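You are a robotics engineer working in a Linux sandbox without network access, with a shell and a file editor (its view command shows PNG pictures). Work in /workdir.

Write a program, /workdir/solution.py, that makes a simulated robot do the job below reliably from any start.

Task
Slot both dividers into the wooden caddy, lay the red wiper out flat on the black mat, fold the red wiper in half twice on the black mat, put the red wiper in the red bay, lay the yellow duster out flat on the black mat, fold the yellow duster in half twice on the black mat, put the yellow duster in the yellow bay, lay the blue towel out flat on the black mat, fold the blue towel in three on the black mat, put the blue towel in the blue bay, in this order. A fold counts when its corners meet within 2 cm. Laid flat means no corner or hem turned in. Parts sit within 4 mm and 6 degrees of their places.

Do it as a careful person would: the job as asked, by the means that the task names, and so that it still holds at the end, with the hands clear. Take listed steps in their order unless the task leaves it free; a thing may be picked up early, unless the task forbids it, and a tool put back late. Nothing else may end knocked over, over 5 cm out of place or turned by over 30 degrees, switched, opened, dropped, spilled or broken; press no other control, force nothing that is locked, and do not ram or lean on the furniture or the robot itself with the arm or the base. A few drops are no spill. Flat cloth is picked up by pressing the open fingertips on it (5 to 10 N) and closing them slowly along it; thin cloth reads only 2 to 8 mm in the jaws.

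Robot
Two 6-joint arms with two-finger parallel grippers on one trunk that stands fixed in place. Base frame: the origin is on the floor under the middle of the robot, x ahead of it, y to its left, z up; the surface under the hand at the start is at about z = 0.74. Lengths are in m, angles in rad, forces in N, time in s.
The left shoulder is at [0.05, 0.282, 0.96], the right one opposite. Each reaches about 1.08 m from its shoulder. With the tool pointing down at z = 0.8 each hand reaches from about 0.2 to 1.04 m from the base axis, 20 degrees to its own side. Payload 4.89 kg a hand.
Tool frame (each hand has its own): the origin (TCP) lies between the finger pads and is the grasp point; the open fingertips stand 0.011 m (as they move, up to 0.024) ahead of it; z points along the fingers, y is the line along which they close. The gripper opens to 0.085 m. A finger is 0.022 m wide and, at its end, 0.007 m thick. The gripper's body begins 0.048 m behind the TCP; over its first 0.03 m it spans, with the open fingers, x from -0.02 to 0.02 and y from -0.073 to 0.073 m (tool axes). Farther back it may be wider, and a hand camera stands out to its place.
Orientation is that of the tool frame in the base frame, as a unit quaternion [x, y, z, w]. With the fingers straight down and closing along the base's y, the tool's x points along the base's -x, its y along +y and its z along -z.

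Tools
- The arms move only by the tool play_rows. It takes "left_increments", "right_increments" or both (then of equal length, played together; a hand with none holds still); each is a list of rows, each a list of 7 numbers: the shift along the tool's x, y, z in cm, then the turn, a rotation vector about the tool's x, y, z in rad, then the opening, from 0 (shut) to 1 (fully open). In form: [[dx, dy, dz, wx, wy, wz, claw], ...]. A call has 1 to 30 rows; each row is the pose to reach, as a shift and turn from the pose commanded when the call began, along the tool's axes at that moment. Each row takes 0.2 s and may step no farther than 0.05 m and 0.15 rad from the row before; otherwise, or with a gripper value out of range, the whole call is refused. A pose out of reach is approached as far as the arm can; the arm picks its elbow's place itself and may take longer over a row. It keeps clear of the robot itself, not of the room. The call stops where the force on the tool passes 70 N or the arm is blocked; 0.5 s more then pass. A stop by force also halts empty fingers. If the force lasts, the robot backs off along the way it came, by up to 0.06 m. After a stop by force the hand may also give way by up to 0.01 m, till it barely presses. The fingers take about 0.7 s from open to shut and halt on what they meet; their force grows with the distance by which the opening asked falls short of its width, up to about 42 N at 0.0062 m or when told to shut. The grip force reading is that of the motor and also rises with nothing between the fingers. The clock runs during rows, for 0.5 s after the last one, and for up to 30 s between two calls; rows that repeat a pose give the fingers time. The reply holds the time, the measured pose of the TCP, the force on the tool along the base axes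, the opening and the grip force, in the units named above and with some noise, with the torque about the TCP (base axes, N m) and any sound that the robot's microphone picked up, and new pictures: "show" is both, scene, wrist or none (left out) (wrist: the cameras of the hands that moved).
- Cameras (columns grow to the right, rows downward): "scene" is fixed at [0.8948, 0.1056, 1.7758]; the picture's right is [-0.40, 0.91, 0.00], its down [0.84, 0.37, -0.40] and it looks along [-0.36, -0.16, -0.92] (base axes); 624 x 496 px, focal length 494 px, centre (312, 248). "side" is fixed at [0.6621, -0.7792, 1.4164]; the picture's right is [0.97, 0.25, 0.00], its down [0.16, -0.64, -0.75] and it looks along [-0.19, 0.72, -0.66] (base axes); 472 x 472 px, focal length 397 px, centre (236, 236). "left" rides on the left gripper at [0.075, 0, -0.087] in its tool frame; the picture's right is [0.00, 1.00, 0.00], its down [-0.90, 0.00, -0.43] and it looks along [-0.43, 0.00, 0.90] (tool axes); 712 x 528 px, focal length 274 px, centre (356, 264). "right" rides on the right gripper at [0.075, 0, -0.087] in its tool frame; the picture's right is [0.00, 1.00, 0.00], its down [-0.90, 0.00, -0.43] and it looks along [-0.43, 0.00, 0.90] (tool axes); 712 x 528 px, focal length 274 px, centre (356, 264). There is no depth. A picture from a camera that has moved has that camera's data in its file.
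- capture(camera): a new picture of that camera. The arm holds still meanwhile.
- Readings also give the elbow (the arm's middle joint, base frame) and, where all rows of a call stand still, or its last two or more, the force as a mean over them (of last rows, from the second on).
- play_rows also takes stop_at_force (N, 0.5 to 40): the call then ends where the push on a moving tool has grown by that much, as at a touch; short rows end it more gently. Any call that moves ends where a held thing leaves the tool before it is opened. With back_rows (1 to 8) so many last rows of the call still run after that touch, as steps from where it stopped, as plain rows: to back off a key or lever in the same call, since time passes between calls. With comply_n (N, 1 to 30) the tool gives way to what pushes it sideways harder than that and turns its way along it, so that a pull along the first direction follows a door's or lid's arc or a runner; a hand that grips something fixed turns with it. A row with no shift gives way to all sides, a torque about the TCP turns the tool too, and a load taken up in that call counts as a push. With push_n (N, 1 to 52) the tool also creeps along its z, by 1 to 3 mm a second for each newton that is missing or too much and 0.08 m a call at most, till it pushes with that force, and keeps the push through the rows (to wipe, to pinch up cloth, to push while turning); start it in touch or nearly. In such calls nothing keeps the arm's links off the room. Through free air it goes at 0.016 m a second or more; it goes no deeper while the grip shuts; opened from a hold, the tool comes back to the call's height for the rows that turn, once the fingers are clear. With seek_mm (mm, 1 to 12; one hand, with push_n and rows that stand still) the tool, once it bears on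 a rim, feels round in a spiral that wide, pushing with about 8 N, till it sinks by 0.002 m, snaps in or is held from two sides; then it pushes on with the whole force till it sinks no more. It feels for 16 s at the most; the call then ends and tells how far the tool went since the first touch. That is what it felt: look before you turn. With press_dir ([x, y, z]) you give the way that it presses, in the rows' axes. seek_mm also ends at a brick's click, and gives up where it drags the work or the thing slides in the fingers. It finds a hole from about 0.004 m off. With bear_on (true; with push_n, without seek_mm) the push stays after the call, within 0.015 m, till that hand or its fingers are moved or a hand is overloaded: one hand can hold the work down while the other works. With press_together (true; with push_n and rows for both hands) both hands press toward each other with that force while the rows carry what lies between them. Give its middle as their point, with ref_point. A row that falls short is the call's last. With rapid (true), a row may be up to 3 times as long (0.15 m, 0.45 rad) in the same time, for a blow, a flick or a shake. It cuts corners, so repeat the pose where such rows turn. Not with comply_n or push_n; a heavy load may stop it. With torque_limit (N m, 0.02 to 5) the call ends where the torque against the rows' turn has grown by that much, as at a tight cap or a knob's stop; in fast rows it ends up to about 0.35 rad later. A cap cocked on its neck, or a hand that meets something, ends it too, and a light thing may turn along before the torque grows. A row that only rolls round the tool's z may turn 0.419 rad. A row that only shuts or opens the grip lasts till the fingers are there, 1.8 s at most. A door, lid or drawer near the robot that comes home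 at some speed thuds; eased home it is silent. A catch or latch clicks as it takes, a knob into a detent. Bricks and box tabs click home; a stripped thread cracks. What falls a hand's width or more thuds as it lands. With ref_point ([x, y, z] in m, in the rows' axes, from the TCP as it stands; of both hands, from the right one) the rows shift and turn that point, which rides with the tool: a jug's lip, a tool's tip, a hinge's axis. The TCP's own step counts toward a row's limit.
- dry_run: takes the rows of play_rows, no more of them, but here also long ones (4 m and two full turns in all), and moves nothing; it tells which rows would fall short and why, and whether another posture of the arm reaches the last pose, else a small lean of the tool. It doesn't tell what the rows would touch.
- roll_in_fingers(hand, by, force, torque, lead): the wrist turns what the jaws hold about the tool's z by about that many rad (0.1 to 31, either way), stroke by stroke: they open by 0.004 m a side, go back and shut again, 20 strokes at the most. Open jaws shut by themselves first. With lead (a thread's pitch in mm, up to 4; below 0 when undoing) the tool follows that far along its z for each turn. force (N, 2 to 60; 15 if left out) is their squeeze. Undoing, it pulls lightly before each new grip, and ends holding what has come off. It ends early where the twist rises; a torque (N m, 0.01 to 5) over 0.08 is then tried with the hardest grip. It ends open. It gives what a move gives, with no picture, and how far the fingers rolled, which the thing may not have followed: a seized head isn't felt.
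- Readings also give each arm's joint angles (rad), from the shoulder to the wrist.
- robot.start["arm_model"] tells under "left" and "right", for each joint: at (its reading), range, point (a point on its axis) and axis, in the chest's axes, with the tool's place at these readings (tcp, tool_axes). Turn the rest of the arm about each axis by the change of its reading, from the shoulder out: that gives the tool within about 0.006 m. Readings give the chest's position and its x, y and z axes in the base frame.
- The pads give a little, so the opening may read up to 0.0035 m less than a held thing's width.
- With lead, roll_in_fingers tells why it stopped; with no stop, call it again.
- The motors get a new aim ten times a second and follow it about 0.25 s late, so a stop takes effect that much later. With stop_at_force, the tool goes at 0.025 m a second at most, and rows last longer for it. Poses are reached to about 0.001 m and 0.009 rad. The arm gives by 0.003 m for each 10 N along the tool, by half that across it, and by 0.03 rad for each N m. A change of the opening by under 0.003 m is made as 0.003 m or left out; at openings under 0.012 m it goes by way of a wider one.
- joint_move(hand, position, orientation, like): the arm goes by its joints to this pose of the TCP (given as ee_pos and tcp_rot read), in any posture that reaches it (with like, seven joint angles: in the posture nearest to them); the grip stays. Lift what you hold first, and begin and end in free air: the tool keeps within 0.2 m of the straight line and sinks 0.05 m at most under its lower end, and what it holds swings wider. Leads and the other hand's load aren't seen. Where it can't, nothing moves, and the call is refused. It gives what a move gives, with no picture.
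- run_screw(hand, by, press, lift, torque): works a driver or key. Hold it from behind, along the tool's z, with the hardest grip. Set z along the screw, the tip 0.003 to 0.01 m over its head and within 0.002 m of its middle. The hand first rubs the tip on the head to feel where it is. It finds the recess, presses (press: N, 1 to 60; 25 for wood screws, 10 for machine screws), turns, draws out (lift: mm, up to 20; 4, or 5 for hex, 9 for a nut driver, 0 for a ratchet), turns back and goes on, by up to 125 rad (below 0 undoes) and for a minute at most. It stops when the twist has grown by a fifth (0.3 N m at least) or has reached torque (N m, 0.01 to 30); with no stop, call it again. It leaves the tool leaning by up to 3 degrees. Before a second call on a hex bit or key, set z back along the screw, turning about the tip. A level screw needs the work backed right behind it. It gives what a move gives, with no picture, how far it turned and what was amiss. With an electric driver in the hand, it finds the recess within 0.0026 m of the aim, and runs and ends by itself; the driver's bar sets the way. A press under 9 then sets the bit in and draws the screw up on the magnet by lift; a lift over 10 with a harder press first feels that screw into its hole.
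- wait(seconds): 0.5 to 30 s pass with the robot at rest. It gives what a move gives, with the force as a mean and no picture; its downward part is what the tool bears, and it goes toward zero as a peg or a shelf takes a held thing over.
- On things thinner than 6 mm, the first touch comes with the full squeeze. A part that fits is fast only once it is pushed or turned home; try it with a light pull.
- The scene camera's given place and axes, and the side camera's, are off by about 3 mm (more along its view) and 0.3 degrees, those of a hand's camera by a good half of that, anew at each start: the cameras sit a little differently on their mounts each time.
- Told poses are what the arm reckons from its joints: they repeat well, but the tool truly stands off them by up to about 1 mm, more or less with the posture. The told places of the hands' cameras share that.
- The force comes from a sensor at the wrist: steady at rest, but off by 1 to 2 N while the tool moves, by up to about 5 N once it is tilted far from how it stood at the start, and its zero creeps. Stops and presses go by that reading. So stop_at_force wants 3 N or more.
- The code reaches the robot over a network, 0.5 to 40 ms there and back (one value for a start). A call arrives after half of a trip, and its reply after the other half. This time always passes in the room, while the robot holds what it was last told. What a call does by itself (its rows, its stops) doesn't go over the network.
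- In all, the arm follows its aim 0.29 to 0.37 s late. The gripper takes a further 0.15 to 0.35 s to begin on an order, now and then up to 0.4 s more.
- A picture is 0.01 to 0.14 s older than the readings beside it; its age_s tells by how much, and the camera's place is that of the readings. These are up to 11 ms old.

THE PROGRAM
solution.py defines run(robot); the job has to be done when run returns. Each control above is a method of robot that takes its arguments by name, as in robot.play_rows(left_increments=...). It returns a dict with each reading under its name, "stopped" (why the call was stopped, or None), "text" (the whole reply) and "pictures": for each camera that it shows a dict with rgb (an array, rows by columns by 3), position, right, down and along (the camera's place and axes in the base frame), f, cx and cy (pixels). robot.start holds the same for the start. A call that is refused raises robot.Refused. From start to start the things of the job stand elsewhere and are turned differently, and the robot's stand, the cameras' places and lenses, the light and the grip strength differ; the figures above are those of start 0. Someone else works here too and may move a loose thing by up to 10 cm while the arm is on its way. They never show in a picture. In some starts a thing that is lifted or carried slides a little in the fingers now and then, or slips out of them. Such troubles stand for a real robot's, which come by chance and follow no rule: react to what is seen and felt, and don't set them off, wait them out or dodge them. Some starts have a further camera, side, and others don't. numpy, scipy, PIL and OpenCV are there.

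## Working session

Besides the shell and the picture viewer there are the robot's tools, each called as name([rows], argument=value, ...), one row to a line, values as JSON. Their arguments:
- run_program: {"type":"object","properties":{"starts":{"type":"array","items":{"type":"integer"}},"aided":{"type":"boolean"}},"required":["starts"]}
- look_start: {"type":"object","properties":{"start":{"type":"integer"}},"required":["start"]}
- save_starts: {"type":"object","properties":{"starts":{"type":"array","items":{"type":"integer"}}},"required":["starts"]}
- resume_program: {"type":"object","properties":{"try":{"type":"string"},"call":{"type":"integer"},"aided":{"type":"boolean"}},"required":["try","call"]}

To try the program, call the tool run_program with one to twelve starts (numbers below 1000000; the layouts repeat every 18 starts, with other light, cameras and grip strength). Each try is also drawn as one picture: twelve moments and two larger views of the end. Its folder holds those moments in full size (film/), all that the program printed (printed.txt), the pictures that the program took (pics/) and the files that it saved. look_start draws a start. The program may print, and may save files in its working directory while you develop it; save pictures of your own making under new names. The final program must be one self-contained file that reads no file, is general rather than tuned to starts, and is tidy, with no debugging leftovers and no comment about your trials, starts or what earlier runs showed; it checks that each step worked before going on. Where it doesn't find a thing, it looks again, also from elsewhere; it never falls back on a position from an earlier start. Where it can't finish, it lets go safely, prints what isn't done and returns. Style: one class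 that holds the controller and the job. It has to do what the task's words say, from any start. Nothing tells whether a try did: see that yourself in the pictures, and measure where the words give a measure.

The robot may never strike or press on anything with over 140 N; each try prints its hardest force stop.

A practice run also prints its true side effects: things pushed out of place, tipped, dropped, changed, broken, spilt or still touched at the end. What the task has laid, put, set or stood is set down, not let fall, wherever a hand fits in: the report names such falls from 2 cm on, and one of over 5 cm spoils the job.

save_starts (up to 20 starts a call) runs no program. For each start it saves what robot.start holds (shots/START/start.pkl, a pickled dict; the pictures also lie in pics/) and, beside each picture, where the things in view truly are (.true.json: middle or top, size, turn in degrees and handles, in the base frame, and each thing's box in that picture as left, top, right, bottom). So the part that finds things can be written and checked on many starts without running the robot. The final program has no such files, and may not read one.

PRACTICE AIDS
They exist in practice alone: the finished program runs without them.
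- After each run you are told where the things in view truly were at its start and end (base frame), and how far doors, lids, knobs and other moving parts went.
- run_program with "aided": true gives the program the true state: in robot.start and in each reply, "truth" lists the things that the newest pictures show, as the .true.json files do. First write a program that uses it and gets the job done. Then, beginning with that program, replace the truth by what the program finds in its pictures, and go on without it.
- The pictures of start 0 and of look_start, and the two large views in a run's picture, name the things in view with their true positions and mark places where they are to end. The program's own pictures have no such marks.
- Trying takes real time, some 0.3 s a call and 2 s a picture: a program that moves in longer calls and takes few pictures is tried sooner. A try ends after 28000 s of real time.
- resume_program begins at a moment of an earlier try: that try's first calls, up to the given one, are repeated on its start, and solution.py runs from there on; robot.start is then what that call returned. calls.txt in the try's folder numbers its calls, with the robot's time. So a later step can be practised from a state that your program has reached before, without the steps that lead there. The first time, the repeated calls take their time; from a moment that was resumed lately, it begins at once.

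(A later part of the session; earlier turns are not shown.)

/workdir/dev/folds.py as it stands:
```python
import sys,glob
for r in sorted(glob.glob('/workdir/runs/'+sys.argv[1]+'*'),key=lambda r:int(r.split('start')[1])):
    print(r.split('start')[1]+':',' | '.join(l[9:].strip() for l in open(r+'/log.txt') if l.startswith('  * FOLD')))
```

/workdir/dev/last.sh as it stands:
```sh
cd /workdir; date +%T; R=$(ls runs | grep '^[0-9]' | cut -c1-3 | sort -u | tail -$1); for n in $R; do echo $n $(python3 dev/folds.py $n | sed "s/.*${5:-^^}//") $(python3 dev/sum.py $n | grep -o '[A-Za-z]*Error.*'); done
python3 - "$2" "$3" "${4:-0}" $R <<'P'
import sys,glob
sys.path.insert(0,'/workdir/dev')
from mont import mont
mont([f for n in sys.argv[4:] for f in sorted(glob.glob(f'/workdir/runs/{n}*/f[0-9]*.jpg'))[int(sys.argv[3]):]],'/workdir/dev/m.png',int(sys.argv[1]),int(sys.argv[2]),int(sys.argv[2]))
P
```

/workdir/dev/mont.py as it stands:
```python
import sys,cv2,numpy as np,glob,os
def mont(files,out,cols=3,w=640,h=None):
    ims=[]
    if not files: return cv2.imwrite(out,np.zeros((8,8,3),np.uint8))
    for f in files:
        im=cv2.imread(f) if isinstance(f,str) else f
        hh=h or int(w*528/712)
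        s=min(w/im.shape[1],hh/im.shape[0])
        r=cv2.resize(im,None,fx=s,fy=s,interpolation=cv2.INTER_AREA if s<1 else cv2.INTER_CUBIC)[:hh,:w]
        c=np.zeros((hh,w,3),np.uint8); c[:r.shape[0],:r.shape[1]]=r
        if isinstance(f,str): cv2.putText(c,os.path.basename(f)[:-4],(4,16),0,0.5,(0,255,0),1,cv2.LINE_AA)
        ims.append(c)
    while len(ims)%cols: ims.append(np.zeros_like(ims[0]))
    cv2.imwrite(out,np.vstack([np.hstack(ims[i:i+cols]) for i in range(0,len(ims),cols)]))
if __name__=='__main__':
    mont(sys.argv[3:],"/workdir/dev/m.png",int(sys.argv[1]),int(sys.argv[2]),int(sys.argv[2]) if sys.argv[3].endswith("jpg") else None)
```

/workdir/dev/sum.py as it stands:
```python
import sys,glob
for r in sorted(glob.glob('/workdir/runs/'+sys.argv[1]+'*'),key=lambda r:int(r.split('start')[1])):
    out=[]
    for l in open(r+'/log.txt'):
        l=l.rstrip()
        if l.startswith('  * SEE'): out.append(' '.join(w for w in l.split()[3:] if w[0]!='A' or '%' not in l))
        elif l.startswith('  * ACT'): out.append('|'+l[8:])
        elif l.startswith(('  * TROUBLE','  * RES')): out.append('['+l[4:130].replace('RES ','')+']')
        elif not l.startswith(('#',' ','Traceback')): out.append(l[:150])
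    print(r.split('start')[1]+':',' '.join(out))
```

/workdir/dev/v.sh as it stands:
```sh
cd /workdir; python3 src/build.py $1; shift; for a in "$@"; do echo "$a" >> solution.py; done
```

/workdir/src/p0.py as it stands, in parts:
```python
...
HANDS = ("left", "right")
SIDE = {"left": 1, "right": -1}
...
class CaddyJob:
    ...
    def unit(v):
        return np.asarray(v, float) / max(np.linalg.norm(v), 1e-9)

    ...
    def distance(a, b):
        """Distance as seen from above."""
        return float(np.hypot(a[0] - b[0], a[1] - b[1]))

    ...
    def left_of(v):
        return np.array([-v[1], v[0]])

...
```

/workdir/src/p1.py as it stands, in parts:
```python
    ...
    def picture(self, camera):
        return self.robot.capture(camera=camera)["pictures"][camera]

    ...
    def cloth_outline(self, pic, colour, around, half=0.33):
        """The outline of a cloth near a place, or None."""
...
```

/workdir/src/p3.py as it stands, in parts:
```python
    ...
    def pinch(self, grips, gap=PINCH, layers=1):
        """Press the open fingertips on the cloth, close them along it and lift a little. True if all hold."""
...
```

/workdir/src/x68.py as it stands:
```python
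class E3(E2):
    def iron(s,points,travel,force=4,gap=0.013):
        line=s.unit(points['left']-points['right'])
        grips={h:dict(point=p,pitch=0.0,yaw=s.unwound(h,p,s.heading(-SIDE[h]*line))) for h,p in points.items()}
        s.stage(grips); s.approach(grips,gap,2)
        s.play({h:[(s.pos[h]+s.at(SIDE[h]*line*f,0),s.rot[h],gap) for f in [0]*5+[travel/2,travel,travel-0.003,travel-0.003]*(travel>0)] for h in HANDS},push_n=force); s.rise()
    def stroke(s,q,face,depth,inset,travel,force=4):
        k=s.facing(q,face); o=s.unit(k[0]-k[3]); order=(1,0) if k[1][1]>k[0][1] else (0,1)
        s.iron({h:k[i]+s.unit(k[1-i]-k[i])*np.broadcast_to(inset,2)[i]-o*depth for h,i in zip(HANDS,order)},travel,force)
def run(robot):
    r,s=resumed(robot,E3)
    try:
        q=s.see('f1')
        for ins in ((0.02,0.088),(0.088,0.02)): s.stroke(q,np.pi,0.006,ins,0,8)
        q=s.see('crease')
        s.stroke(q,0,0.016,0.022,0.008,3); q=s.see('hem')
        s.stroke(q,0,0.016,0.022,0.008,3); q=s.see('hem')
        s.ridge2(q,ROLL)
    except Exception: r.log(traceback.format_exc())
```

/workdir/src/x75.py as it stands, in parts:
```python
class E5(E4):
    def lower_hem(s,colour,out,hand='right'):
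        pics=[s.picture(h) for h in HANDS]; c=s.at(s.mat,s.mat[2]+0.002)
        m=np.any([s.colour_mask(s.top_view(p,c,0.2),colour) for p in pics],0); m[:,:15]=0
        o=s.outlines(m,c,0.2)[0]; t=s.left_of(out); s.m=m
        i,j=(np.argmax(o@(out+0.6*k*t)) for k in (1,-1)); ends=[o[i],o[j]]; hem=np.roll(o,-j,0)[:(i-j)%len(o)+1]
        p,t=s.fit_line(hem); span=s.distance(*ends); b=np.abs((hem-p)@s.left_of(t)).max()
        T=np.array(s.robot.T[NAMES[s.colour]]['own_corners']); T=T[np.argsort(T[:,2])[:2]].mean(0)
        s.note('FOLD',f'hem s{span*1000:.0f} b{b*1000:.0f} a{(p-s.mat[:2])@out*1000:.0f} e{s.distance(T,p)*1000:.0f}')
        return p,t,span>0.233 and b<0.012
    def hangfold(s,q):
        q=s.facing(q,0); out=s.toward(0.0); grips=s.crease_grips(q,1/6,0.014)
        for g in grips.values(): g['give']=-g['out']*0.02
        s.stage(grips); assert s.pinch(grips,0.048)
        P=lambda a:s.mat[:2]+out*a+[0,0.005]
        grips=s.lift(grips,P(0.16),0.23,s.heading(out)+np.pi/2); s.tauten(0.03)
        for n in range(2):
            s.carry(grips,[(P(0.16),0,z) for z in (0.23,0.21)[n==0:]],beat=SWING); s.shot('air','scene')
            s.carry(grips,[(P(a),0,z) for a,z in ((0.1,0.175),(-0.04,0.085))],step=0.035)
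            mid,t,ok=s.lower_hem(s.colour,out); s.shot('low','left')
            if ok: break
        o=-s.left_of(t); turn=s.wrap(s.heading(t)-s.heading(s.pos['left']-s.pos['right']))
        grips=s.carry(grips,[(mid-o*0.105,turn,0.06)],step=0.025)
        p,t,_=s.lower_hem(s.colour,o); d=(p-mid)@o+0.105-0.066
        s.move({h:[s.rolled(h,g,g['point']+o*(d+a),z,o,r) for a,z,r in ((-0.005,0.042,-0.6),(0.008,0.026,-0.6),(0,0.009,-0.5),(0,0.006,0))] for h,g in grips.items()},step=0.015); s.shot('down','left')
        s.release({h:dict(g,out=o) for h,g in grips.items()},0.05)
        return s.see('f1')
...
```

resume_program(try="030_start5", call=127, aided=true)

```text
start 5: the program ran to its end; ended at 218 s after 21 calls; force stops 0; side effects: wp duster is still touched; picture: runs/075_start5/film.png
truly, at the start (base frame, m): long divider middle [0.761, -0.22, 0.772], turned -88.0 degrees; short divider middle [0.721, -0.221, 0.772], turned -88.0 degrees; red wiper middle [0.653, 0.142, 0.754], its own corners [[0.596, 0.221, 0.741], [0.612, 0.161, 0.741], [0.692, 0.138, 0.763], [0.605, 0.202, 0.748]], 25% lying open; black mat top [0.412, 0.125, 0.744], turned -90.0 degrees; red bay top [0.372, -0.155, 0.746], turned -90.0 degrees; yellow duster middle [0.87, 0.131, 0.754], its own corners [[0.867, 0.245, 0.743], [0.844, 0.157, 0.74], [0.877, -0.004, 0.741], [0.867, 0.17, 0.76]], 21% lying open; yellow bay top [0.562, -0.155, 0.746], turned -90.0 degrees; blue towel middle [0.619, 0.416, 0.759], its own corners [[0.63, 0.484, 0.744], [0.669, 0.4, 0.741], [0.603, 0.33, 0.741], [0.506, 0.376, 0.741]], 27% lying open; blue bay top [0.467, -0.31, 0.746], turned -90.0 degrees; divider rest middle [0.741, -0.221, 0.752], turned -88.0 degrees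; wooden caddy middle [0.467, -0.225, 0.762], turned -90.0 degrees; red scrap tray middle [0.627, 0.565, 0.756], turned -90.0 degrees
truly, at the end (base frame, m): long divider middle [0.468, -0.241, 0.77], turned -180.0 degrees; short divider middle [0.467, -0.155, 0.77], turned -90.0 degrees; red wiper middle [0.652, 0.142, 0.754], its own corners [[0.596, 0.221, 0.741], [0.612, 0.161, 0.741], [0.692, 0.138, 0.764], [0.605, 0.204, 0.747]], 25% lying open; black mat top [0.412, 0.125, 0.744], turned -90.0 degrees; red bay top [0.372, -0.156, 0.746], turned -90.0 degrees; yellow duster middle [0.422, 0.131, 0.76], its own corners [[0.406, 0.004, 0.766], [0.516, 0.005, 0.745], [0.515, 0.248, 0.753], [0.422, 0.25, 0.772]], 55% lying open; yellow bay top [0.562, -0.156, 0.746], turned -90.0 degrees; blue towel middle [0.619, 0.416, 0.759], its own corners [[0.63, 0.484, 0.744], [0.669, 0.4, 0.741], [0.603, 0.33, 0.741], [0.506, 0.376, 0.741]], 27% lying open; blue bay top [0.467, -0.311, 0.746], turned -90.0 degrees; wooden caddy middle [0.467, -0.225, 0.762], turned -90.0 degrees; red scrap tray middle [0.627, 0.565, 0.756], turned -90.0 degrees; divider rest middle [0.741, -0.221, 0.752], turned -88.0 degrees
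```

```bash
cd /workdir && sh dev/last.sh 1 6 270 0
```

```text
10:48:39
075 5: air o8.8/8.8 d237 F3 01:-167,-1 32:-165,9 | hem s236 b7 a98 e6 | low 01:-61,-1 32:-53,9 | hem s238 b63 a58 e46 RuntimeError: a pose is out of reach
```

View /workdir/dev/m.png

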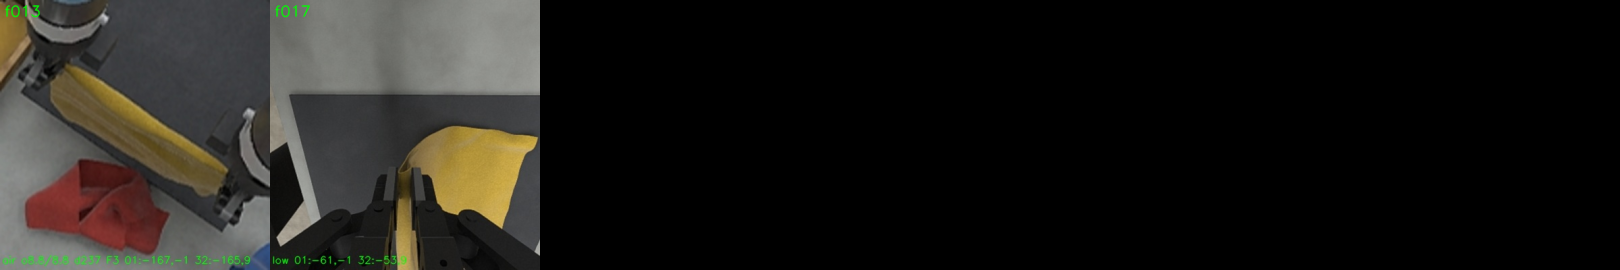

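```bash
cd /workdir && python3 - <<'P'
s=open('src/x75.py').read()
a=s.index("        pics=[s.picture(h)"); b=s.index("        T=np.array")
s=s[:a]+"""        ends=[o[np.argmax(o@(out+0.7*SIDE[h]*s.left_of(out)))] for h in HANDS for o in [s.cloth_outline(s.picture(h),colour,s.mat)]]
        p,t,span,b=np.mean(ends,0),s.unit(ends[0]-ends[1]),s.distance(*ends),0
"""+s[b:]
s=s.replace("P=lambda a:s.mat[:2]+out*a+","P=lambda a:s.mat[:2]+out*(a+0.042)+").replace("s.pinch(grips,0.048)","s.pinch(grips,0.042)")
open('src/x75.py','w').write(s)
P
sh dev/v.sh x43.py+x67.py+x68.py+x72.py+x75.py "ROLL=0.2" "MORE=1" "GAP=0.054"
```

```text
(no output)
```

resume_program(try="030_start5", call=127, aided=true)

```text
start 5: the program ran to its end; ended at 287 s after 66 calls; force stops 0; side effects: none; picture: runs/076_start5/film.png
truly, at the start (base frame, m): long divider middle [0.761, -0.22, 0.772], turned -88.0 degrees; short divider middle [0.721, -0.221, 0.772], turned -88.0 degrees; red wiper middle [0.653, 0.142, 0.754], its own corners [[0.596, 0.221, 0.741], [0.612, 0.161, 0.741], [0.692, 0.138, 0.763], [0.605, 0.202, 0.748]], 25% lying open; black mat top [0.412, 0.125, 0.744], turned -90.0 degrees; red bay top [0.372, -0.155, 0.746], turned -90.0 degrees; yellow duster middle [0.87, 0.131, 0.754], its own corners [[0.867, 0.245, 0.743], [0.844, 0.157, 0.74], [0.877, -0.004, 0.741], [0.867, 0.17, 0.76]], 21% lying open; yellow bay top [0.562, -0.155, 0.746], turned -90.0 degrees; blue towel middle [0.619, 0.416, 0.759], its own corners [[0.63, 0.484, 0.744], [0.669, 0.4, 0.741], [0.603, 0.33, 0.741], [0.506, 0.376, 0.741]], 27% lying open; blue bay top [0.467, -0.31, 0.746], turned -90.0 degrees; divider rest middle [0.741, -0.221, 0.752], turned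 -88.0 degrees; wooden caddy middle [0.467, -0.225, 0.762], turned -90.0 degrees; red scrap tray middle [0.627, 0.565, 0.756], turned -90.0 degrees
truly, at the end (base frame, m): long divider middle [0.468, -0.241, 0.77], turned -180.0 degrees; short divider middle [0.467, -0.155, 0.77], turned -90.0 degrees; red wiper middle [0.652, 0.142, 0.754], its own corners [[0.596, 0.221, 0.741], [0.612, 0.162, 0.741], [0.692, 0.138, 0.764], [0.605, 0.204, 0.747]], 25% lying open; black mat top [0.412, 0.125, 0.744], turned -90.0 degrees; red bay top [0.372, -0.156, 0.746], turned -90.0 degrees; yellow duster middle [0.429, 0.127, 0.748], its own corners [[0.375, 0.193, 0.746], [0.35, 0.188, 0.748], [0.376, 0.186, 0.747], [0.386, 0.189, 0.753]], 28% lying open; yellow bay top [0.562, -0.156, 0.746], turned -90.0 degrees; blue towel middle [0.619, 0.416, 0.759], its own corners [[0.63, 0.484, 0.744], [0.669, 0.4, 0.741], [0.603, 0.33, 0.741], [0.506, 0.376, 0.741]], 27% lying open; blue bay top [0.467, -0.311, 0.746], turned -90.0 degrees; wooden caddy middle [0.467, -0.225, 0.762], turned -90.0 degrees; divider rest middle [0.741, -0.221, 0.752], turned -88.0 degrees; short stitching lock middle [0.622, -0.54, 0.748], turned -96.0 degrees
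```

```bash
cd /workdir && sh dev/last.sh 1 5 280 1
```

```text
10:52:33
076 5: air o9.2/2.1 d235 F2 01:-167,-1 32:-167,9 | hem s237 b0 a141 e2 | low 01:-62,-1 32:-54,8 | hem s239 b0 a141 e2 | down 01:-51,-5 32:-35,-2 h22 | f1 01:-23,-5 32:-8,-1 h16 | hem 01:-22,-3 32:-7,-2 h13 | air o3.2/3.2 -1,11 3,-8 -1,-7 -1,5 | down -17,-2 6,-1 5,-1 6,5 =25 h34 | f2 -17,-3 6,-1 5,-1 6,5 =25 h28 | air o2.1 4,1 22,-1 -8,0 -18,1 | down -3,-4 22,0 -4,4 -14,0 =36 h23 | hop1 -3,-4 22,1 -4,3 -14,0 =36 h19
```

View /workdir/dev/m.png

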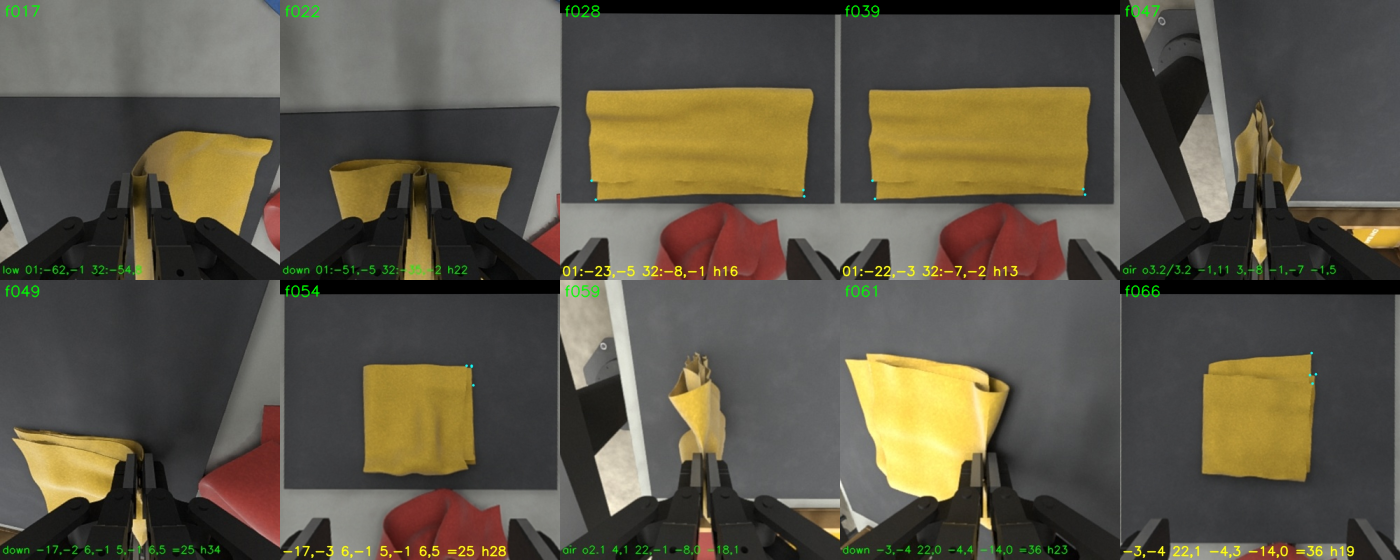

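```bash
cd /workdir && sed -n '/^#18 /,/^#26 /p' runs/076_start5/log.txt | cut -c1-170; grep -h FLAT runs/066*/log.txt runs/030*/log.txt | wc -l; python3 dev/sum.py 066 | cut -c1-700
```

```text
#18 216.6  | L [0.4501,0.2412,0.8297] F[0.6,-1.1,-0.5] o9.2 | R [0.4446,0.0111,0.8281] F[-0.4,0.2,0.0] o2.1
#19 216.6 capture{'camera': 'left'}
#20 216.6 capture{'camera': 'right'}
  * FOLD hem s239 b0 a141 e2
#21 220.1  | L [0.4889,0.2401,0.7755] F[0.6,-1.0,-1.0] o9.2 | R [0.4836,0.0098,0.7746] F[0.0,0.4,-0.5] o2.1
#22 220.1 capture{'camera': 'left'}
  * FOLD down 01:-51,-5 32:-35,-2 h22
#23 221.6 {'push_n': 5} | L [0.4891,0.2403,0.77] F[0.1,-0.9,4.9] o9.2 | R [0.4837,0.0099,0.7701] F[-1.1,-0.1,6.1] o2.1
#24 223.5  | L [0.5131,0.2399,0.7666] F[-1.5,-0.2,6.4] o51.2 | R [0.5084,0.0093,0.7665] F[-2.0,0.0,7.2] o50.4
#25 224.6  | L [0.5142,0.2402,0.8372] F[0.2,-0.6,-1.2] o50.8 | R [0.5083,0.0092,0.8372] F[0.4,0.1,-0.2] o50.0
#26 224.6 capture{'camera': 'scene'}
68
0: 22% |S o4.4 |Lo200 [2 [-25, -71, 3]] n2.8 d188 F2 |Lo270 [0 [5, -1, -1]] n1.6 d271 F2 |Sh186 [3 [-5, -5, -4]] n1.6 d168 F5 y120 94% [124]
1: 26% |S o2.0 |Sh263 [1 [11, 41, 20]] n0.0 |Sh248 [1 [-1, 28, 13]] n2.0 d256 F2 y-0 47% |S o2.0 |Sh236 [1 [-17, 20, 8]] n2.3 d210 F2 y150 37% |S o2.0 |Sh205 [1 [-5, 9, -7]] n2.3 d172 F2 y-150 31% |S o2.0 |Lo250 [0 [3, -20, -3]] n1.6 d284 F2 |Sh238 [3 [14, 9, 3]] n2.3 d203 F2 y150 43% |S o2.0 |Sh213 [1 [-8, 9, -3]] [329] AssertionError 
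2: 27% |S o3.7 |Lo276 [1 [-8, -9, -3]] n1.7 d294 F2 |Sh220 [0 [35, -11, -17]] n0.0 |Sh231 [2 [9, 8, 28]] n0.0 |Lo333 [3 [22, -3, -4]] n1.7 d331 F2 |Sh191 [0 [-10, -4, 5]] n0.0 |Sh197 [2 [32, 19, -63]] [TROUBLE no second corner of the cloth could be taken] n0.0 ! 22% |S o2.7 |Lo256 [2 [4, -9, -2]] n1.7 d270 F2 |Sh194 [3 [-6, -31, -23]] n3.7 d180 F0 y60 50% |S o3.1 |Sh194 [1 [-5, -13, -10]] n0.0 |Sh204 [1 [3, 30, 2]] n0.0 |Lo312 [0 [9, 7, -1]] n1.7 d340 F3 |Sh225 [1 [1, -8, 2]] n2.0 d198 F2 y-120 49% |S o3.7 |Lo226 [2 [-2, -3, -6]] n1.7 d192 F2 |Sh222 [1 [-4, 0, 1]] n2.0 d216 F3 y-60 94% [479] 98% 99% RuntimeError: a pose is out of reach 
3: 32% |S o2.1 |Sh239 [3 [-7, -8, -1]] n1.8 d204 F2 y-120 47% |S o9.1 |Sh226 [2 [7, 14, -2]] n2.1 d202 F1 y150 61% |P o3.2/3.8 d148 F1 57% |S o2.4 |Lo273 [1 [-1, -1, 1]] n1.0 |Lo276 [1 [-5, 0, 2]] n1.0 |Lo276 [1 [3, 1, 2]] n1.8 d273 F2 |Sh212 [2 [19, 12, -7]] n2.1 d197 F1 |Sh200 [3 [12, 8, -23]] n1.8 d166 F5 y-150 81% |P [309] AssertionError 
4: 22% |S o2.9 |Lo290 [2 [25, -15, -4]] n1.6 d286 F2 |Sh192 [3 [-5, 0, 0]] n1.9 d167 F5 y-150 84% |P o2.9/2.9 d184 F2 86% |P o2.9/2.6 d174 F2 85% |P o2.9/3.2 d179 F2 86% |P [190] AssertionError 
5: 21% |S o2.1 |Sh239 [1 [-16, 25, -1]] n0.0 |Sh209 [3 [71, 26, 18]] n1.7 d211 F2 y30 73% |S o1.7 |Sh225 [2 [46, 47, -17]] n1.7 d212 F1 y-120 73% |P o2.1/2.3 d184 F3 92% |P o2.1/2.1 d184 F3 95% |P [215] AssertionError 
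6: 25% |S o4.8 |Lo264 [2 [2, -2, -5]] n1.6 d284 F2 |Sh205 [1 [36, 6, -22]] n2.4 d241 F1 y61 78% |P o2.9/3.2 d161 F2 81% |P o2.4/3.2 d169 F2 93% [140]
7: 23% |S o2.4 |Lo255 [0 [1, -9, 0]] n0.0 |Lo256 [0 [4, -7, 1]] n1.6 d235 F3 |Sh227 [1 [2, -18, 3]] n1.6 d197 F2 y150 77% |P o2.0/2.0 d171 F2 83% |P o2.0/2.4 d157 F2 86% |P o2.4/2.4 d172 F2 93% [199] 96%
8: 24% |S o2.9 |Lo245 [0 [6, -8, -2]] n1.5 d258 F2 |Sh210 [3 [0, 2, -4]] n2.9 d181 F2 y121 43% |S o2.4 |Sh229 [3 [4, 3, 0]] n1.5 d199 F2 y30 92% |P o2.9/2.0 d172 F3 97% [167]
9: 23% |S o1.6 |Sh242 [1 [36, 59, 16]] n2.0 d214 F1 y180 84% |S o2.0 |Sh221 [3 [4, 8, -6]] n1.6 d194 F2 y-60 74% |P o2.0/2.4 d158 F3 93% [146] 96%
10: 25% |S o2.9 |Lo256 [3 [30, -35, 34]] n2.4 d236 F2 |Lo261 [2 [0, 32, 20]] n2.4 d246 F3 |Sh245 [3 [54, 33, -9]] n2.4 d228 F3 y89 76% |P o7.2/2.9 d174 F3 96% [148] 99% 99%
11: 29% |S o1.9 |Sh226 [1 [-3, 8, 2]] n1.5 d199 F1 y-150 92% |P o1.9/1.5 d171 F2 96% [84] 99%
```

```bash
cd /workdir && ls && wc -l src/*.py && cat src/p0.py
```

```text
dev
pics
runs
shots
solution.py
src
start0
     8 src/build.py
   117 src/dbg.py
     7 src/e20.py
    68 src/e21.py
     5 src/e22.py
    14 src/e24.py
    37 src/e25.py
     8 src/e29.py
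    34 src/e30.py
    27 src/e31.py
    26 src/e32.py
    34 src/e33.py
    46 src/e39.py
    28 src/e41.py
     6 src/e43.py
     8 src/e45.py
    30 src/fake.py
   215 src/p0.py
   135 src/p1.py
   211 src/p2.py
   107 src/p3.py
   123 src/p4.py
   138 src/p5.py
   121 src/p6.py
    52 src/x21.py
    27 src/x39.py
    75 src/x43.py
    28 src/x52.py
    42 src/x54.py
    53 src/x58.py
    23 src/x60.py
    11 src/x62.py
    57 src/x66.py
    41 src/x67.py
    19 src/x68.py
    17 src/x70.py
    19 src/x71.py
    34 src/x72.py
    32 src/x75.py
  2083 total
"""Slot two dividers into a caddy, then lay out, fold and stow three cloths."""
import itertools

import cv2
import numpy as np
from scipy import ndimage
from scipy.spatial.transform import Rotation

HANDS = ("left", "right")
SIDE = {"left": 1, "right": -1}
OTHER = {"left": "right", "right": "left"}
BRISK = dict(step=0.07, turn=0.3, rapid=True)   # pace for moves through free air
SWING = 5                   # rows that one swing of a hanging cloth lasts; moves of that length leave it still
UP = np.array([0.0, 0.0, 1.0])
TABLE = 0.74                # height of the work surface
JAW = 0.085                 # full opening of a gripper
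FINGERTIP = 0.024           # nearly shut fingertips stand this far ahead of the TCP
MAT_SIZE, MAT_THICKNESS = 0.33, 0.004
PINCH = 0.04                # opening with which flat cloth is pinched up
HEM_INSET = 0.016           # a finger this far in from a hem stands fully on the cloth
COLOURS = {"red": (2, 15, 0.42), "yellow": (47, 11, 0.45), "blue": (216, 16, 0.3)}  # hue, its spread, least saturation

# The caddy in its own axes, x along its long sides. Boxes are (middle x, middle y, size x, size y).
CADDY = (0, 0, 0.394, 0.324)
PATCHES = {"red": (-0.095, 0.07, 0.158, 0.142), "yellow": (0.095, 0.07, 0.158, 0.142), "blue": (0, -0.085, 0.348, 0.11)}
SLOTS = {"long": (0, -0.016, 0.372, 0.006), "short": (0, 0.0695, 0.006, 0.163)}
FLOOR, POSTS, RIM = TABLE + 0.006, TABLE + 0.04, TABLE + 0.044
DIVIDER_HEIGHT, DIVIDER_TOP = 0.048, TABLE + 0.056      # the top of one that stands in the rest


class CaddyJob:
    """The controller and the job. A step that goes wrong raises RuntimeError and is tried again."""

    def __init__(self, robot):
        self.robot = robot
        self.state = dict(robot.start)
        self.pos, self.rot, self.gap = {}, {}, {}   # what each hand was last told
        self.unsure = set()                         # hands whose aim the robot has changed by itself
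        for hand in HANDS:
            self.pos[hand], self.rot[hand] = self.measured(hand)
            self.gap[hand] = min(JAW, self.opening(hand))
            self.gap[hand] *= self.gap[hand] > 0.012  #D
        self.mat = self.caddy = None

    # ------------------------------------------------------------------ geometry

    @staticmethod
    def unit(v):
        return np.asarray(v, float) / max(np.linalg.norm(v), 1e-9)

    @staticmethod
    def distance(a, b):
        """Distance as seen from above."""
        return float(np.hypot(a[0] - b[0], a[1] - b[1]))

    @staticmethod
    def heading(v):
        return float(np.arctan2(v[1], v[0]))

    @staticmethod
    def toward(angle):
        return np.array([np.cos(angle), np.sin(angle)])

    @staticmethod
    def left_of(v):
        return np.array([-v[1], v[0]])

    @staticmethod
    def wrap(angle, period=2 * np.pi):
        return (angle + period / 2) % period - period / 2

    @staticmethod
    def at(xy, z):
        return np.array([xy[0], xy[1], z], float)

    @staticmethod
    def spin(angle):
        return Rotation.from_rotvec(UP * angle)

    @staticmethod
    def down(yaw=0.0, pitch=0.0, roll=0.0):
        """Fingers down and closing across the heading yaw; pitch leans the wrist toward that heading."""
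        return Rotation.from_euler("ZYX", [yaw, np.pi + pitch, roll])

    def yaw(self, rot):
        return self.wrap(self.heading(rot.apply([0, 1, 0])) - np.pi / 2)

    @staticmethod
    def retreat(gap):
        """How far the fingertips draw back as the fingers swing open."""
        return 0.057 - np.sqrt(0.057 ** 2 - (gap / 2 - 0.006) ** 2)

    def tips(self, xy, z, yaw, pitch=0.0, gap=None):
        """The waypoint that puts the lowest edge of the fingertips at height z over xy."""
        rot = self.down(yaw, pitch)
        return self.at(xy, z + 0.011 * abs(np.sin(pitch))) - rot.apply(UP * FINGERTIP), rot, gap

    # ------------------------------------------------------------------ the arms

    @staticmethod
    def arm_base(hand):
        return np.array([0.06, 0.42 * SIDE[hand], 0.96])

    def easy_yaw(self, hand, pos):
        """The yaw at which the last joint is in the middle of its range."""
        reach = np.asarray(pos[:2]) - self.arm_base(hand)[:2]
        return self.heading(reach) + SIDE[hand] * np.arcsin(min(1.0, 0.127 / np.linalg.norm(reach)))

    def unwound(self, hand, pos, yaw):
        middle = self.easy_yaw(hand, pos)
        return middle + self.wrap(yaw - middle)

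    def within_twist(self, hand, pos, yaw):
        middle = self.easy_yaw(hand, pos)
        return float(np.clip(yaw, middle - 2.96, middle + 2.96))

    def wrist(self, hand, pos, rot):
        """The three wrist joints, from the tool inward."""
        outer = pos - rot.apply(UP * 0.242)
        normal = self.at(self.left_of(self.toward(self.easy_yaw(hand, outer))), 0)
        middle = outer - 0.1 * self.unit(np.cross(rot.apply(UP), normal))
        return outer, middle, middle + SIDE[hand] * 0.127 * normal

    def reaches(self, hand, pos, rot, *_):
        outer, middle, inner = self.wrist(hand, pos, rot) - self.arm_base(hand)
        return np.linalg.norm(inner) < 0.805 and np.linalg.norm(outer) > 0.288 and min(middle[0], outer[0] - 0.05) > 0.06

    def clearance(self, poses):
        """The least room between the two hands and wrists, each taken as a set of balls."""
        hand_balls = (((0, 0.045, -0.055), 0.025), ((0, -0.045, -0.055), 0.025), ((0.075, 0, -0.095), 0.028),
                      ((-0.04, 0, -0.12), 0.03), ((0, 0, -0.12), 0.045), ((0, 0, -0.18), 0.045))
        balls = []
        for hand, (pos, rot, *_) in poses.items():
            outer, middle, inner = self.wrist(hand, pos, rot)
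            balls.append([(pos + rot.apply(centre), radius) for centre, radius in hand_balls]
                         + [(outer, 0.055), (middle, 0.055), (middle + 0.3 * (middle - outer), 0.05), (inner, 0.06)])
        return min(np.linalg.norm(p - q) - r - s for (p, r), (q, s) in itertools.product(*balls))

    def measured(self, hand):
        return np.array(self.state[hand + "_ee_pos"]), Rotation.from_quat(self.state[hand + "_tcp_rot"])

    def opening(self, hand):
        return self.state[hand + "_opening"]

    def force(self, hand):
        return np.array(self.state[hand + "_wrist_force"])

    def holds(self, hand):
        return self.gap[hand] == 0 and self.opening(hand) > 0.001

    def play(self, paths, may_slip=False, **options):
        """Play rows given as (position, rotation, gap) in the base frame. True if they ended at a touch."""
        count = max(len(path) for path in paths.values())
        paths = {hand: list(path) + [path[-1]] * (count - len(path)) for hand, path in paths.items()}
        for first in range(0, max(count - 1, 1), 29):
            rows = {}
            for hand, path in paths.items():
                back = self.rot[hand].inv()
                rows[hand + "_increments"] = [
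                    np.r_[100 * back.apply(pos - self.pos[hand]), (back * rot).as_rotvec(), min(gap / JAW, 1)].tolist()
                    for pos, rot, gap in path[first:first + 30]]
            self.state.update(self.robot.play_rows(**rows, **options))
            stopped, short = self.state["stopped"], False
            yielding = bool(stopped) or "push_n" in options
            for hand, path in paths.items():
                self.pos[hand], self.rot[hand], self.gap[hand] = path[:first + 30][-1]
                pos, rot = self.measured(hand)
                shift, turn = np.linalg.norm(pos - self.pos[hand]), (rot * self.rot[hand].inv()).magnitude()
                short |= shift > 0.03 or turn > 0.14
                if yielding or hand in self.unsure or shift > 0.003:
                    self.pos[hand] = pos
                if turn > 0.03:
                    self.rot[hand] = rot
                (self.unsure.add if yielding else self.unsure.discard)(hand)
            if stopped and (may_slip if "left the tool" in stopped else "stop_at_force" in options):
                return True
            if stopped or (short and "push_n" not in options):
                raise RuntimeError(stopped or "a pose is out of reach")
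        return False

    def move(self, routes, step=0.045, turn=0.135, beat=1, **options):
        """Take each hand through its waypoints (position, rotation, gap); what is left out or None stays.

        Each leg lasts a multiple of beat rows.
        """
        paths = {hand: [] for hand in routes}
        now = {hand: (self.pos[hand], self.rot[hand], self.gap[hand]) for hand in routes}
        for leg in range(max(len(route) for route in routes.values())):
            goal, turns, count = {}, {}, 1
            for hand, route in routes.items():
                point = route[min(leg, len(route) - 1)]
                point = (*point, None, None) if isinstance(point, tuple) else (point, None, None)
                goal[hand] = tuple(old if new is None else new for old, new in zip(now[hand], point))
                (p0, r0, _), (p1, r1, _) = now[hand], goal[hand]
                angle = self.unwound(hand, p1, self.yaw(r1)) - self.unwound(hand, p0, self.yaw(r0))
                lean = ((self.spin(angle) * r0).inv() * r1).as_rotvec()
                turns[hand] = angle, lean
                count = max(count, np.linalg.norm(p1 - p0) / step, (abs(angle) + np.linalg.norm(lean)) / turn)
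            for hand in routes:
                (p0, r0, _), (p1, _, gap), (angle, lean) = now[hand], goal[hand], turns[hand]
                paths[hand] += [(p0 + (p1 - p0) * f, self.spin(angle * f) * r0 * Rotation.from_rotvec(lean * f), gap)
                                for f in np.linspace(0, 1, beat * int(np.ceil(count / beat)) + 1)[1:]]
            now = goal
        return self.play(paths, **options)

    def go(self, hand, pos=None, rot=None, gap=None, **options):
        return self.move({hand: [(pos, rot, gap)]}, **options)

    def rise(self, hands=HANDS, height=0.1):
        self.move({hand: [self.at(self.pos[hand], max(self.pos[hand][2], TABLE + height))] for hand in hands})

    def aside(self, hand):
        """Where a hand waits while the other one works over the mat."""
        return self.mat + [0.03, SIDE[hand] * 0.38, 0.27], self.down(), JAW
```

```bash
cd /workdir && cat src/p1.py
```

```text
    # ------------------------------------------------------------------ seeing

    def picture(self, camera):
        return self.robot.capture(camera=camera)["pictures"][camera]

    @staticmethod
    def project(pic, points):
        rays = np.asarray(points, float) - pic["position"]
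        depth = np.maximum(rays @ pic["along"], 1e-6)
        return np.stack([pic["cx"] - 0.5 + pic["f"] * (rays @ pic["right"]) / depth,
                         pic["cy"] - 0.5 + pic["f"] * (rays @ pic["down"]) / depth], -1).astype(np.float32)

    def sample(self, pic, points):
        """The colours (0 to 1) that a picture shows at a grid of points in space."""
        return cv2.remap(pic["rgb"].astype(np.float32) / 255, self.project(pic, points), None, cv2.INTER_LINEAR)

    def top_view(self, pic, centre, half, cell=0.001):
        """The level square around centre as seen from above; rows run along x and columns along y."""
        ticks = np.arange(-half, half + cell / 2, cell)
        return self.sample(pic, centre + np.stack(np.broadcast_arrays(ticks[:, None], ticks[None, :], 0), -1))

    @staticmethod
    def balanced(view):
        """Hue, saturation and value of a view, with the camera's colour cast taken out."""
        pixels, cast = view[::3, ::3].reshape(-1, 3), 1
        for share in (0, 50):
            grey = pixels[(pixels / cast).min(1) > np.maximum(0.2, 0.72 * (pixels / cast).max(1))]
            if len(grey):
                cast = np.median(grey[grey[:, 1] >= np.percentile(grey[:, 1], share)], axis=0)
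                cast /= cast.mean()
        return cv2.split(cv2.cvtColor(cv2.GaussianBlur(view / cast, (0, 0), 0.8), cv2.COLOR_RGB2HSV))

    def colour_mask(self, view, colour, least=None):
        hue, saturation, value = self.balanced(view)
        middle, spread, usual = COLOURS[colour]
        return (np.abs(self.wrap(hue - middle, 360)) < spread) & (saturation > (least or usual)) & (value * saturation > 0.04)

    @staticmethod
    def area(outline):
        following = np.roll(outline, -1, 0)
        return 0.5 * float(np.sum(outline[:, 0] * following[:, 1] - outline[:, 1] * following[:, 0]))

    def outlines(self, mask, centre, half, cell=0.001, least=0.002):
        """The blobs of a top view, largest first, each as an anticlockwise ring of points 1 mm apart."""
        mask = cv2.morphologyEx(mask.astype(np.uint8), cv2.MORPH_CLOSE, np.ones((3, 3), np.uint8))
        found = []
        for contour in cv2.findContours(mask, cv2.RETR_EXTERNAL, cv2.CHAIN_APPROX_NONE)[0]:
            if cv2.contourArea(contour) * cell ** 2 > least:
                ring = ndimage.gaussian_filter1d(contour[:, 0, ::-1] * cell + centre[:2] - half, 1, axis=0, mode="wrap")
                ring = np.vstack([ring, ring[:1]])
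                run = np.r_[0, np.cumsum(np.linalg.norm(np.diff(ring, axis=0), axis=1))]
                ring = np.stack([np.interp(np.arange(0, run[-1], 0.001), run, column) for column in ring.T], 1)
                found.append(ring if self.area(ring) > 0 else ring[::-1])
        return sorted(found, key=self.area, reverse=True)

    @staticmethod
    def fit_line(points):
        """A point on the line through the points, and its direction from the first to the last."""
        middle = points.mean(0)
        direction = np.linalg.svd(points - middle, full_matrices=False)[2][0]
        return middle, direction * np.sign(direction @ (points[-1] - points[0]) + 1e-12)

    @staticmethod
    def crossing(first, second):
        (p, u), (q, v) = first, second
        return p + u * np.linalg.lstsq(np.stack([u, -v], 1), q - p, rcond=None)[0][0]

    def fit_quad(self, outline):
        """The corners, anticlockwise, at which the four main sides of an outline would meet."""
        quad = cv2.boxPoints(cv2.minAreaRect((outline * 1000).astype(np.float32))).astype(float) / 1000
        quad = quad if self.area(quad) > 0 else quad[::-1]
        for band in (0.03, 0.008):
            lines = []
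            for start, end in zip(quad, np.roll(quad, -1, 0)):
                along = self.unit(end - start)
                share = (outline - start) @ along / max(self.distance(start, end), 1e-6)
                near = (np.abs(share - 0.5) < 0.38) & (np.abs((outline - start) @ self.left_of(along)) < band)
                points = outline[near][np.argsort(share[near])]
                lines.append(self.fit_line(points) if len(points) > 20 else (start, along))
            quad = np.array([self.crossing(lines[i - 1], lines[i]) for i in range(4)])
        return quad

    def straight_run(self, points):
        """How far a row of points runs on straight from its first one."""
        for count in range(12, len(points), 3):
            normal = self.left_of(self.unit(points[count] - points[0]))
            if np.abs((points[:count] - points[0]) @ normal).max() > 0.002 + 0.00003 * count:
                return count / 1000
        return len(points) / 1000

    def corners(self, outline):
        """The points of a cloth's outline. Their doubt is near 0 where they look like a corner lying free."""
        before, after = outline - np.roll(outline, 10, 0), np.roll(outline, -10, 0) - outline
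        bend = np.arctan2(before[:, 0] * after[:, 1] - before[:, 1] * after[:, 0], np.sum(before * after, 1))
        found = []
        for index in np.flatnonzero((bend > 0.6) & (bend == ndimage.maximum_filter1d(bend, 21, mode="wrap"))):
            arms = [outline[(index + way * np.arange(3, len(outline) // 2)) % len(outline)] for way in (1, -1)]
            runs = [self.straight_run(arm) for arm in arms]
            lines = [self.fit_line(arm[1:int(1000 * np.clip(run - 0.005, 0.022, 0.045))]) for arm, run in zip(arms, runs)]
            sides = [direction for _, direction in lines]
            angle = np.degrees(np.arccos(np.clip(sides[0] @ sides[1], -1, 1)))
            blunt = self.distance(self.crossing(*lines), outline[index])
            doubt = (abs(angle - 89) / 12 + min(max(blunt - 0.002, 0) / 0.003, 2)
                     + sum(max(0.06 - run, 0) / 0.025 for run in runs))
            found.append(dict(index=index, point=outline[index], sides=sides, runs=runs, angle=angle, doubt=doubt))
        return found

    def cloth_outline(self, pic, colour, around, half=0.33):
        """The outline of a cloth near a place, or None."""
        centre = self.at(around, self.mat[2] + 0.002)
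        view = self.top_view(pic, centre, half)
        mask = self.colour_mask(view, colour)
        x, y = (centre[axis] - half + 0.001 * np.arange(len(mask)) - self.mat[axis] for axis in (0, 1))
        mask &= ~((x[:, None] < 0.28) & (y[None, :] < -0.186))
        found = self.outlines(mask, centre, half)
        self.view = view, centre[:2] - half, pic  #D
        return min(found, key=lambda outline: self.distance(outline.mean(0), around), default=None)

    def look_at_cloth(self, colour, around=None):
        """Look down on a cloth with the left hand and return its outline."""
        around = self.mat if around is None else around
        for _ in range(3):
            eye = self.at(around, TABLE + (0.33 if self.distance(around, self.mat) < 0.15 else 0.26))
            while not self.reaches("left", eye, self.down()):
                eye[0] -= 0.02
            self.move({"left": [(eye, self.down(), JAW)], "right": [self.aside("right")]})
            outline = self.cloth_outline(self.picture("left"), colour, around)
            if outline is None:
                break
            if self.distance(outline.mean(0), around) < 0.12:
                self.draw(outline, colour)  #D
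                return outline
            around = outline.mean(0)
        raise RuntimeError(f"the {colour} cloth is not in sight")
```

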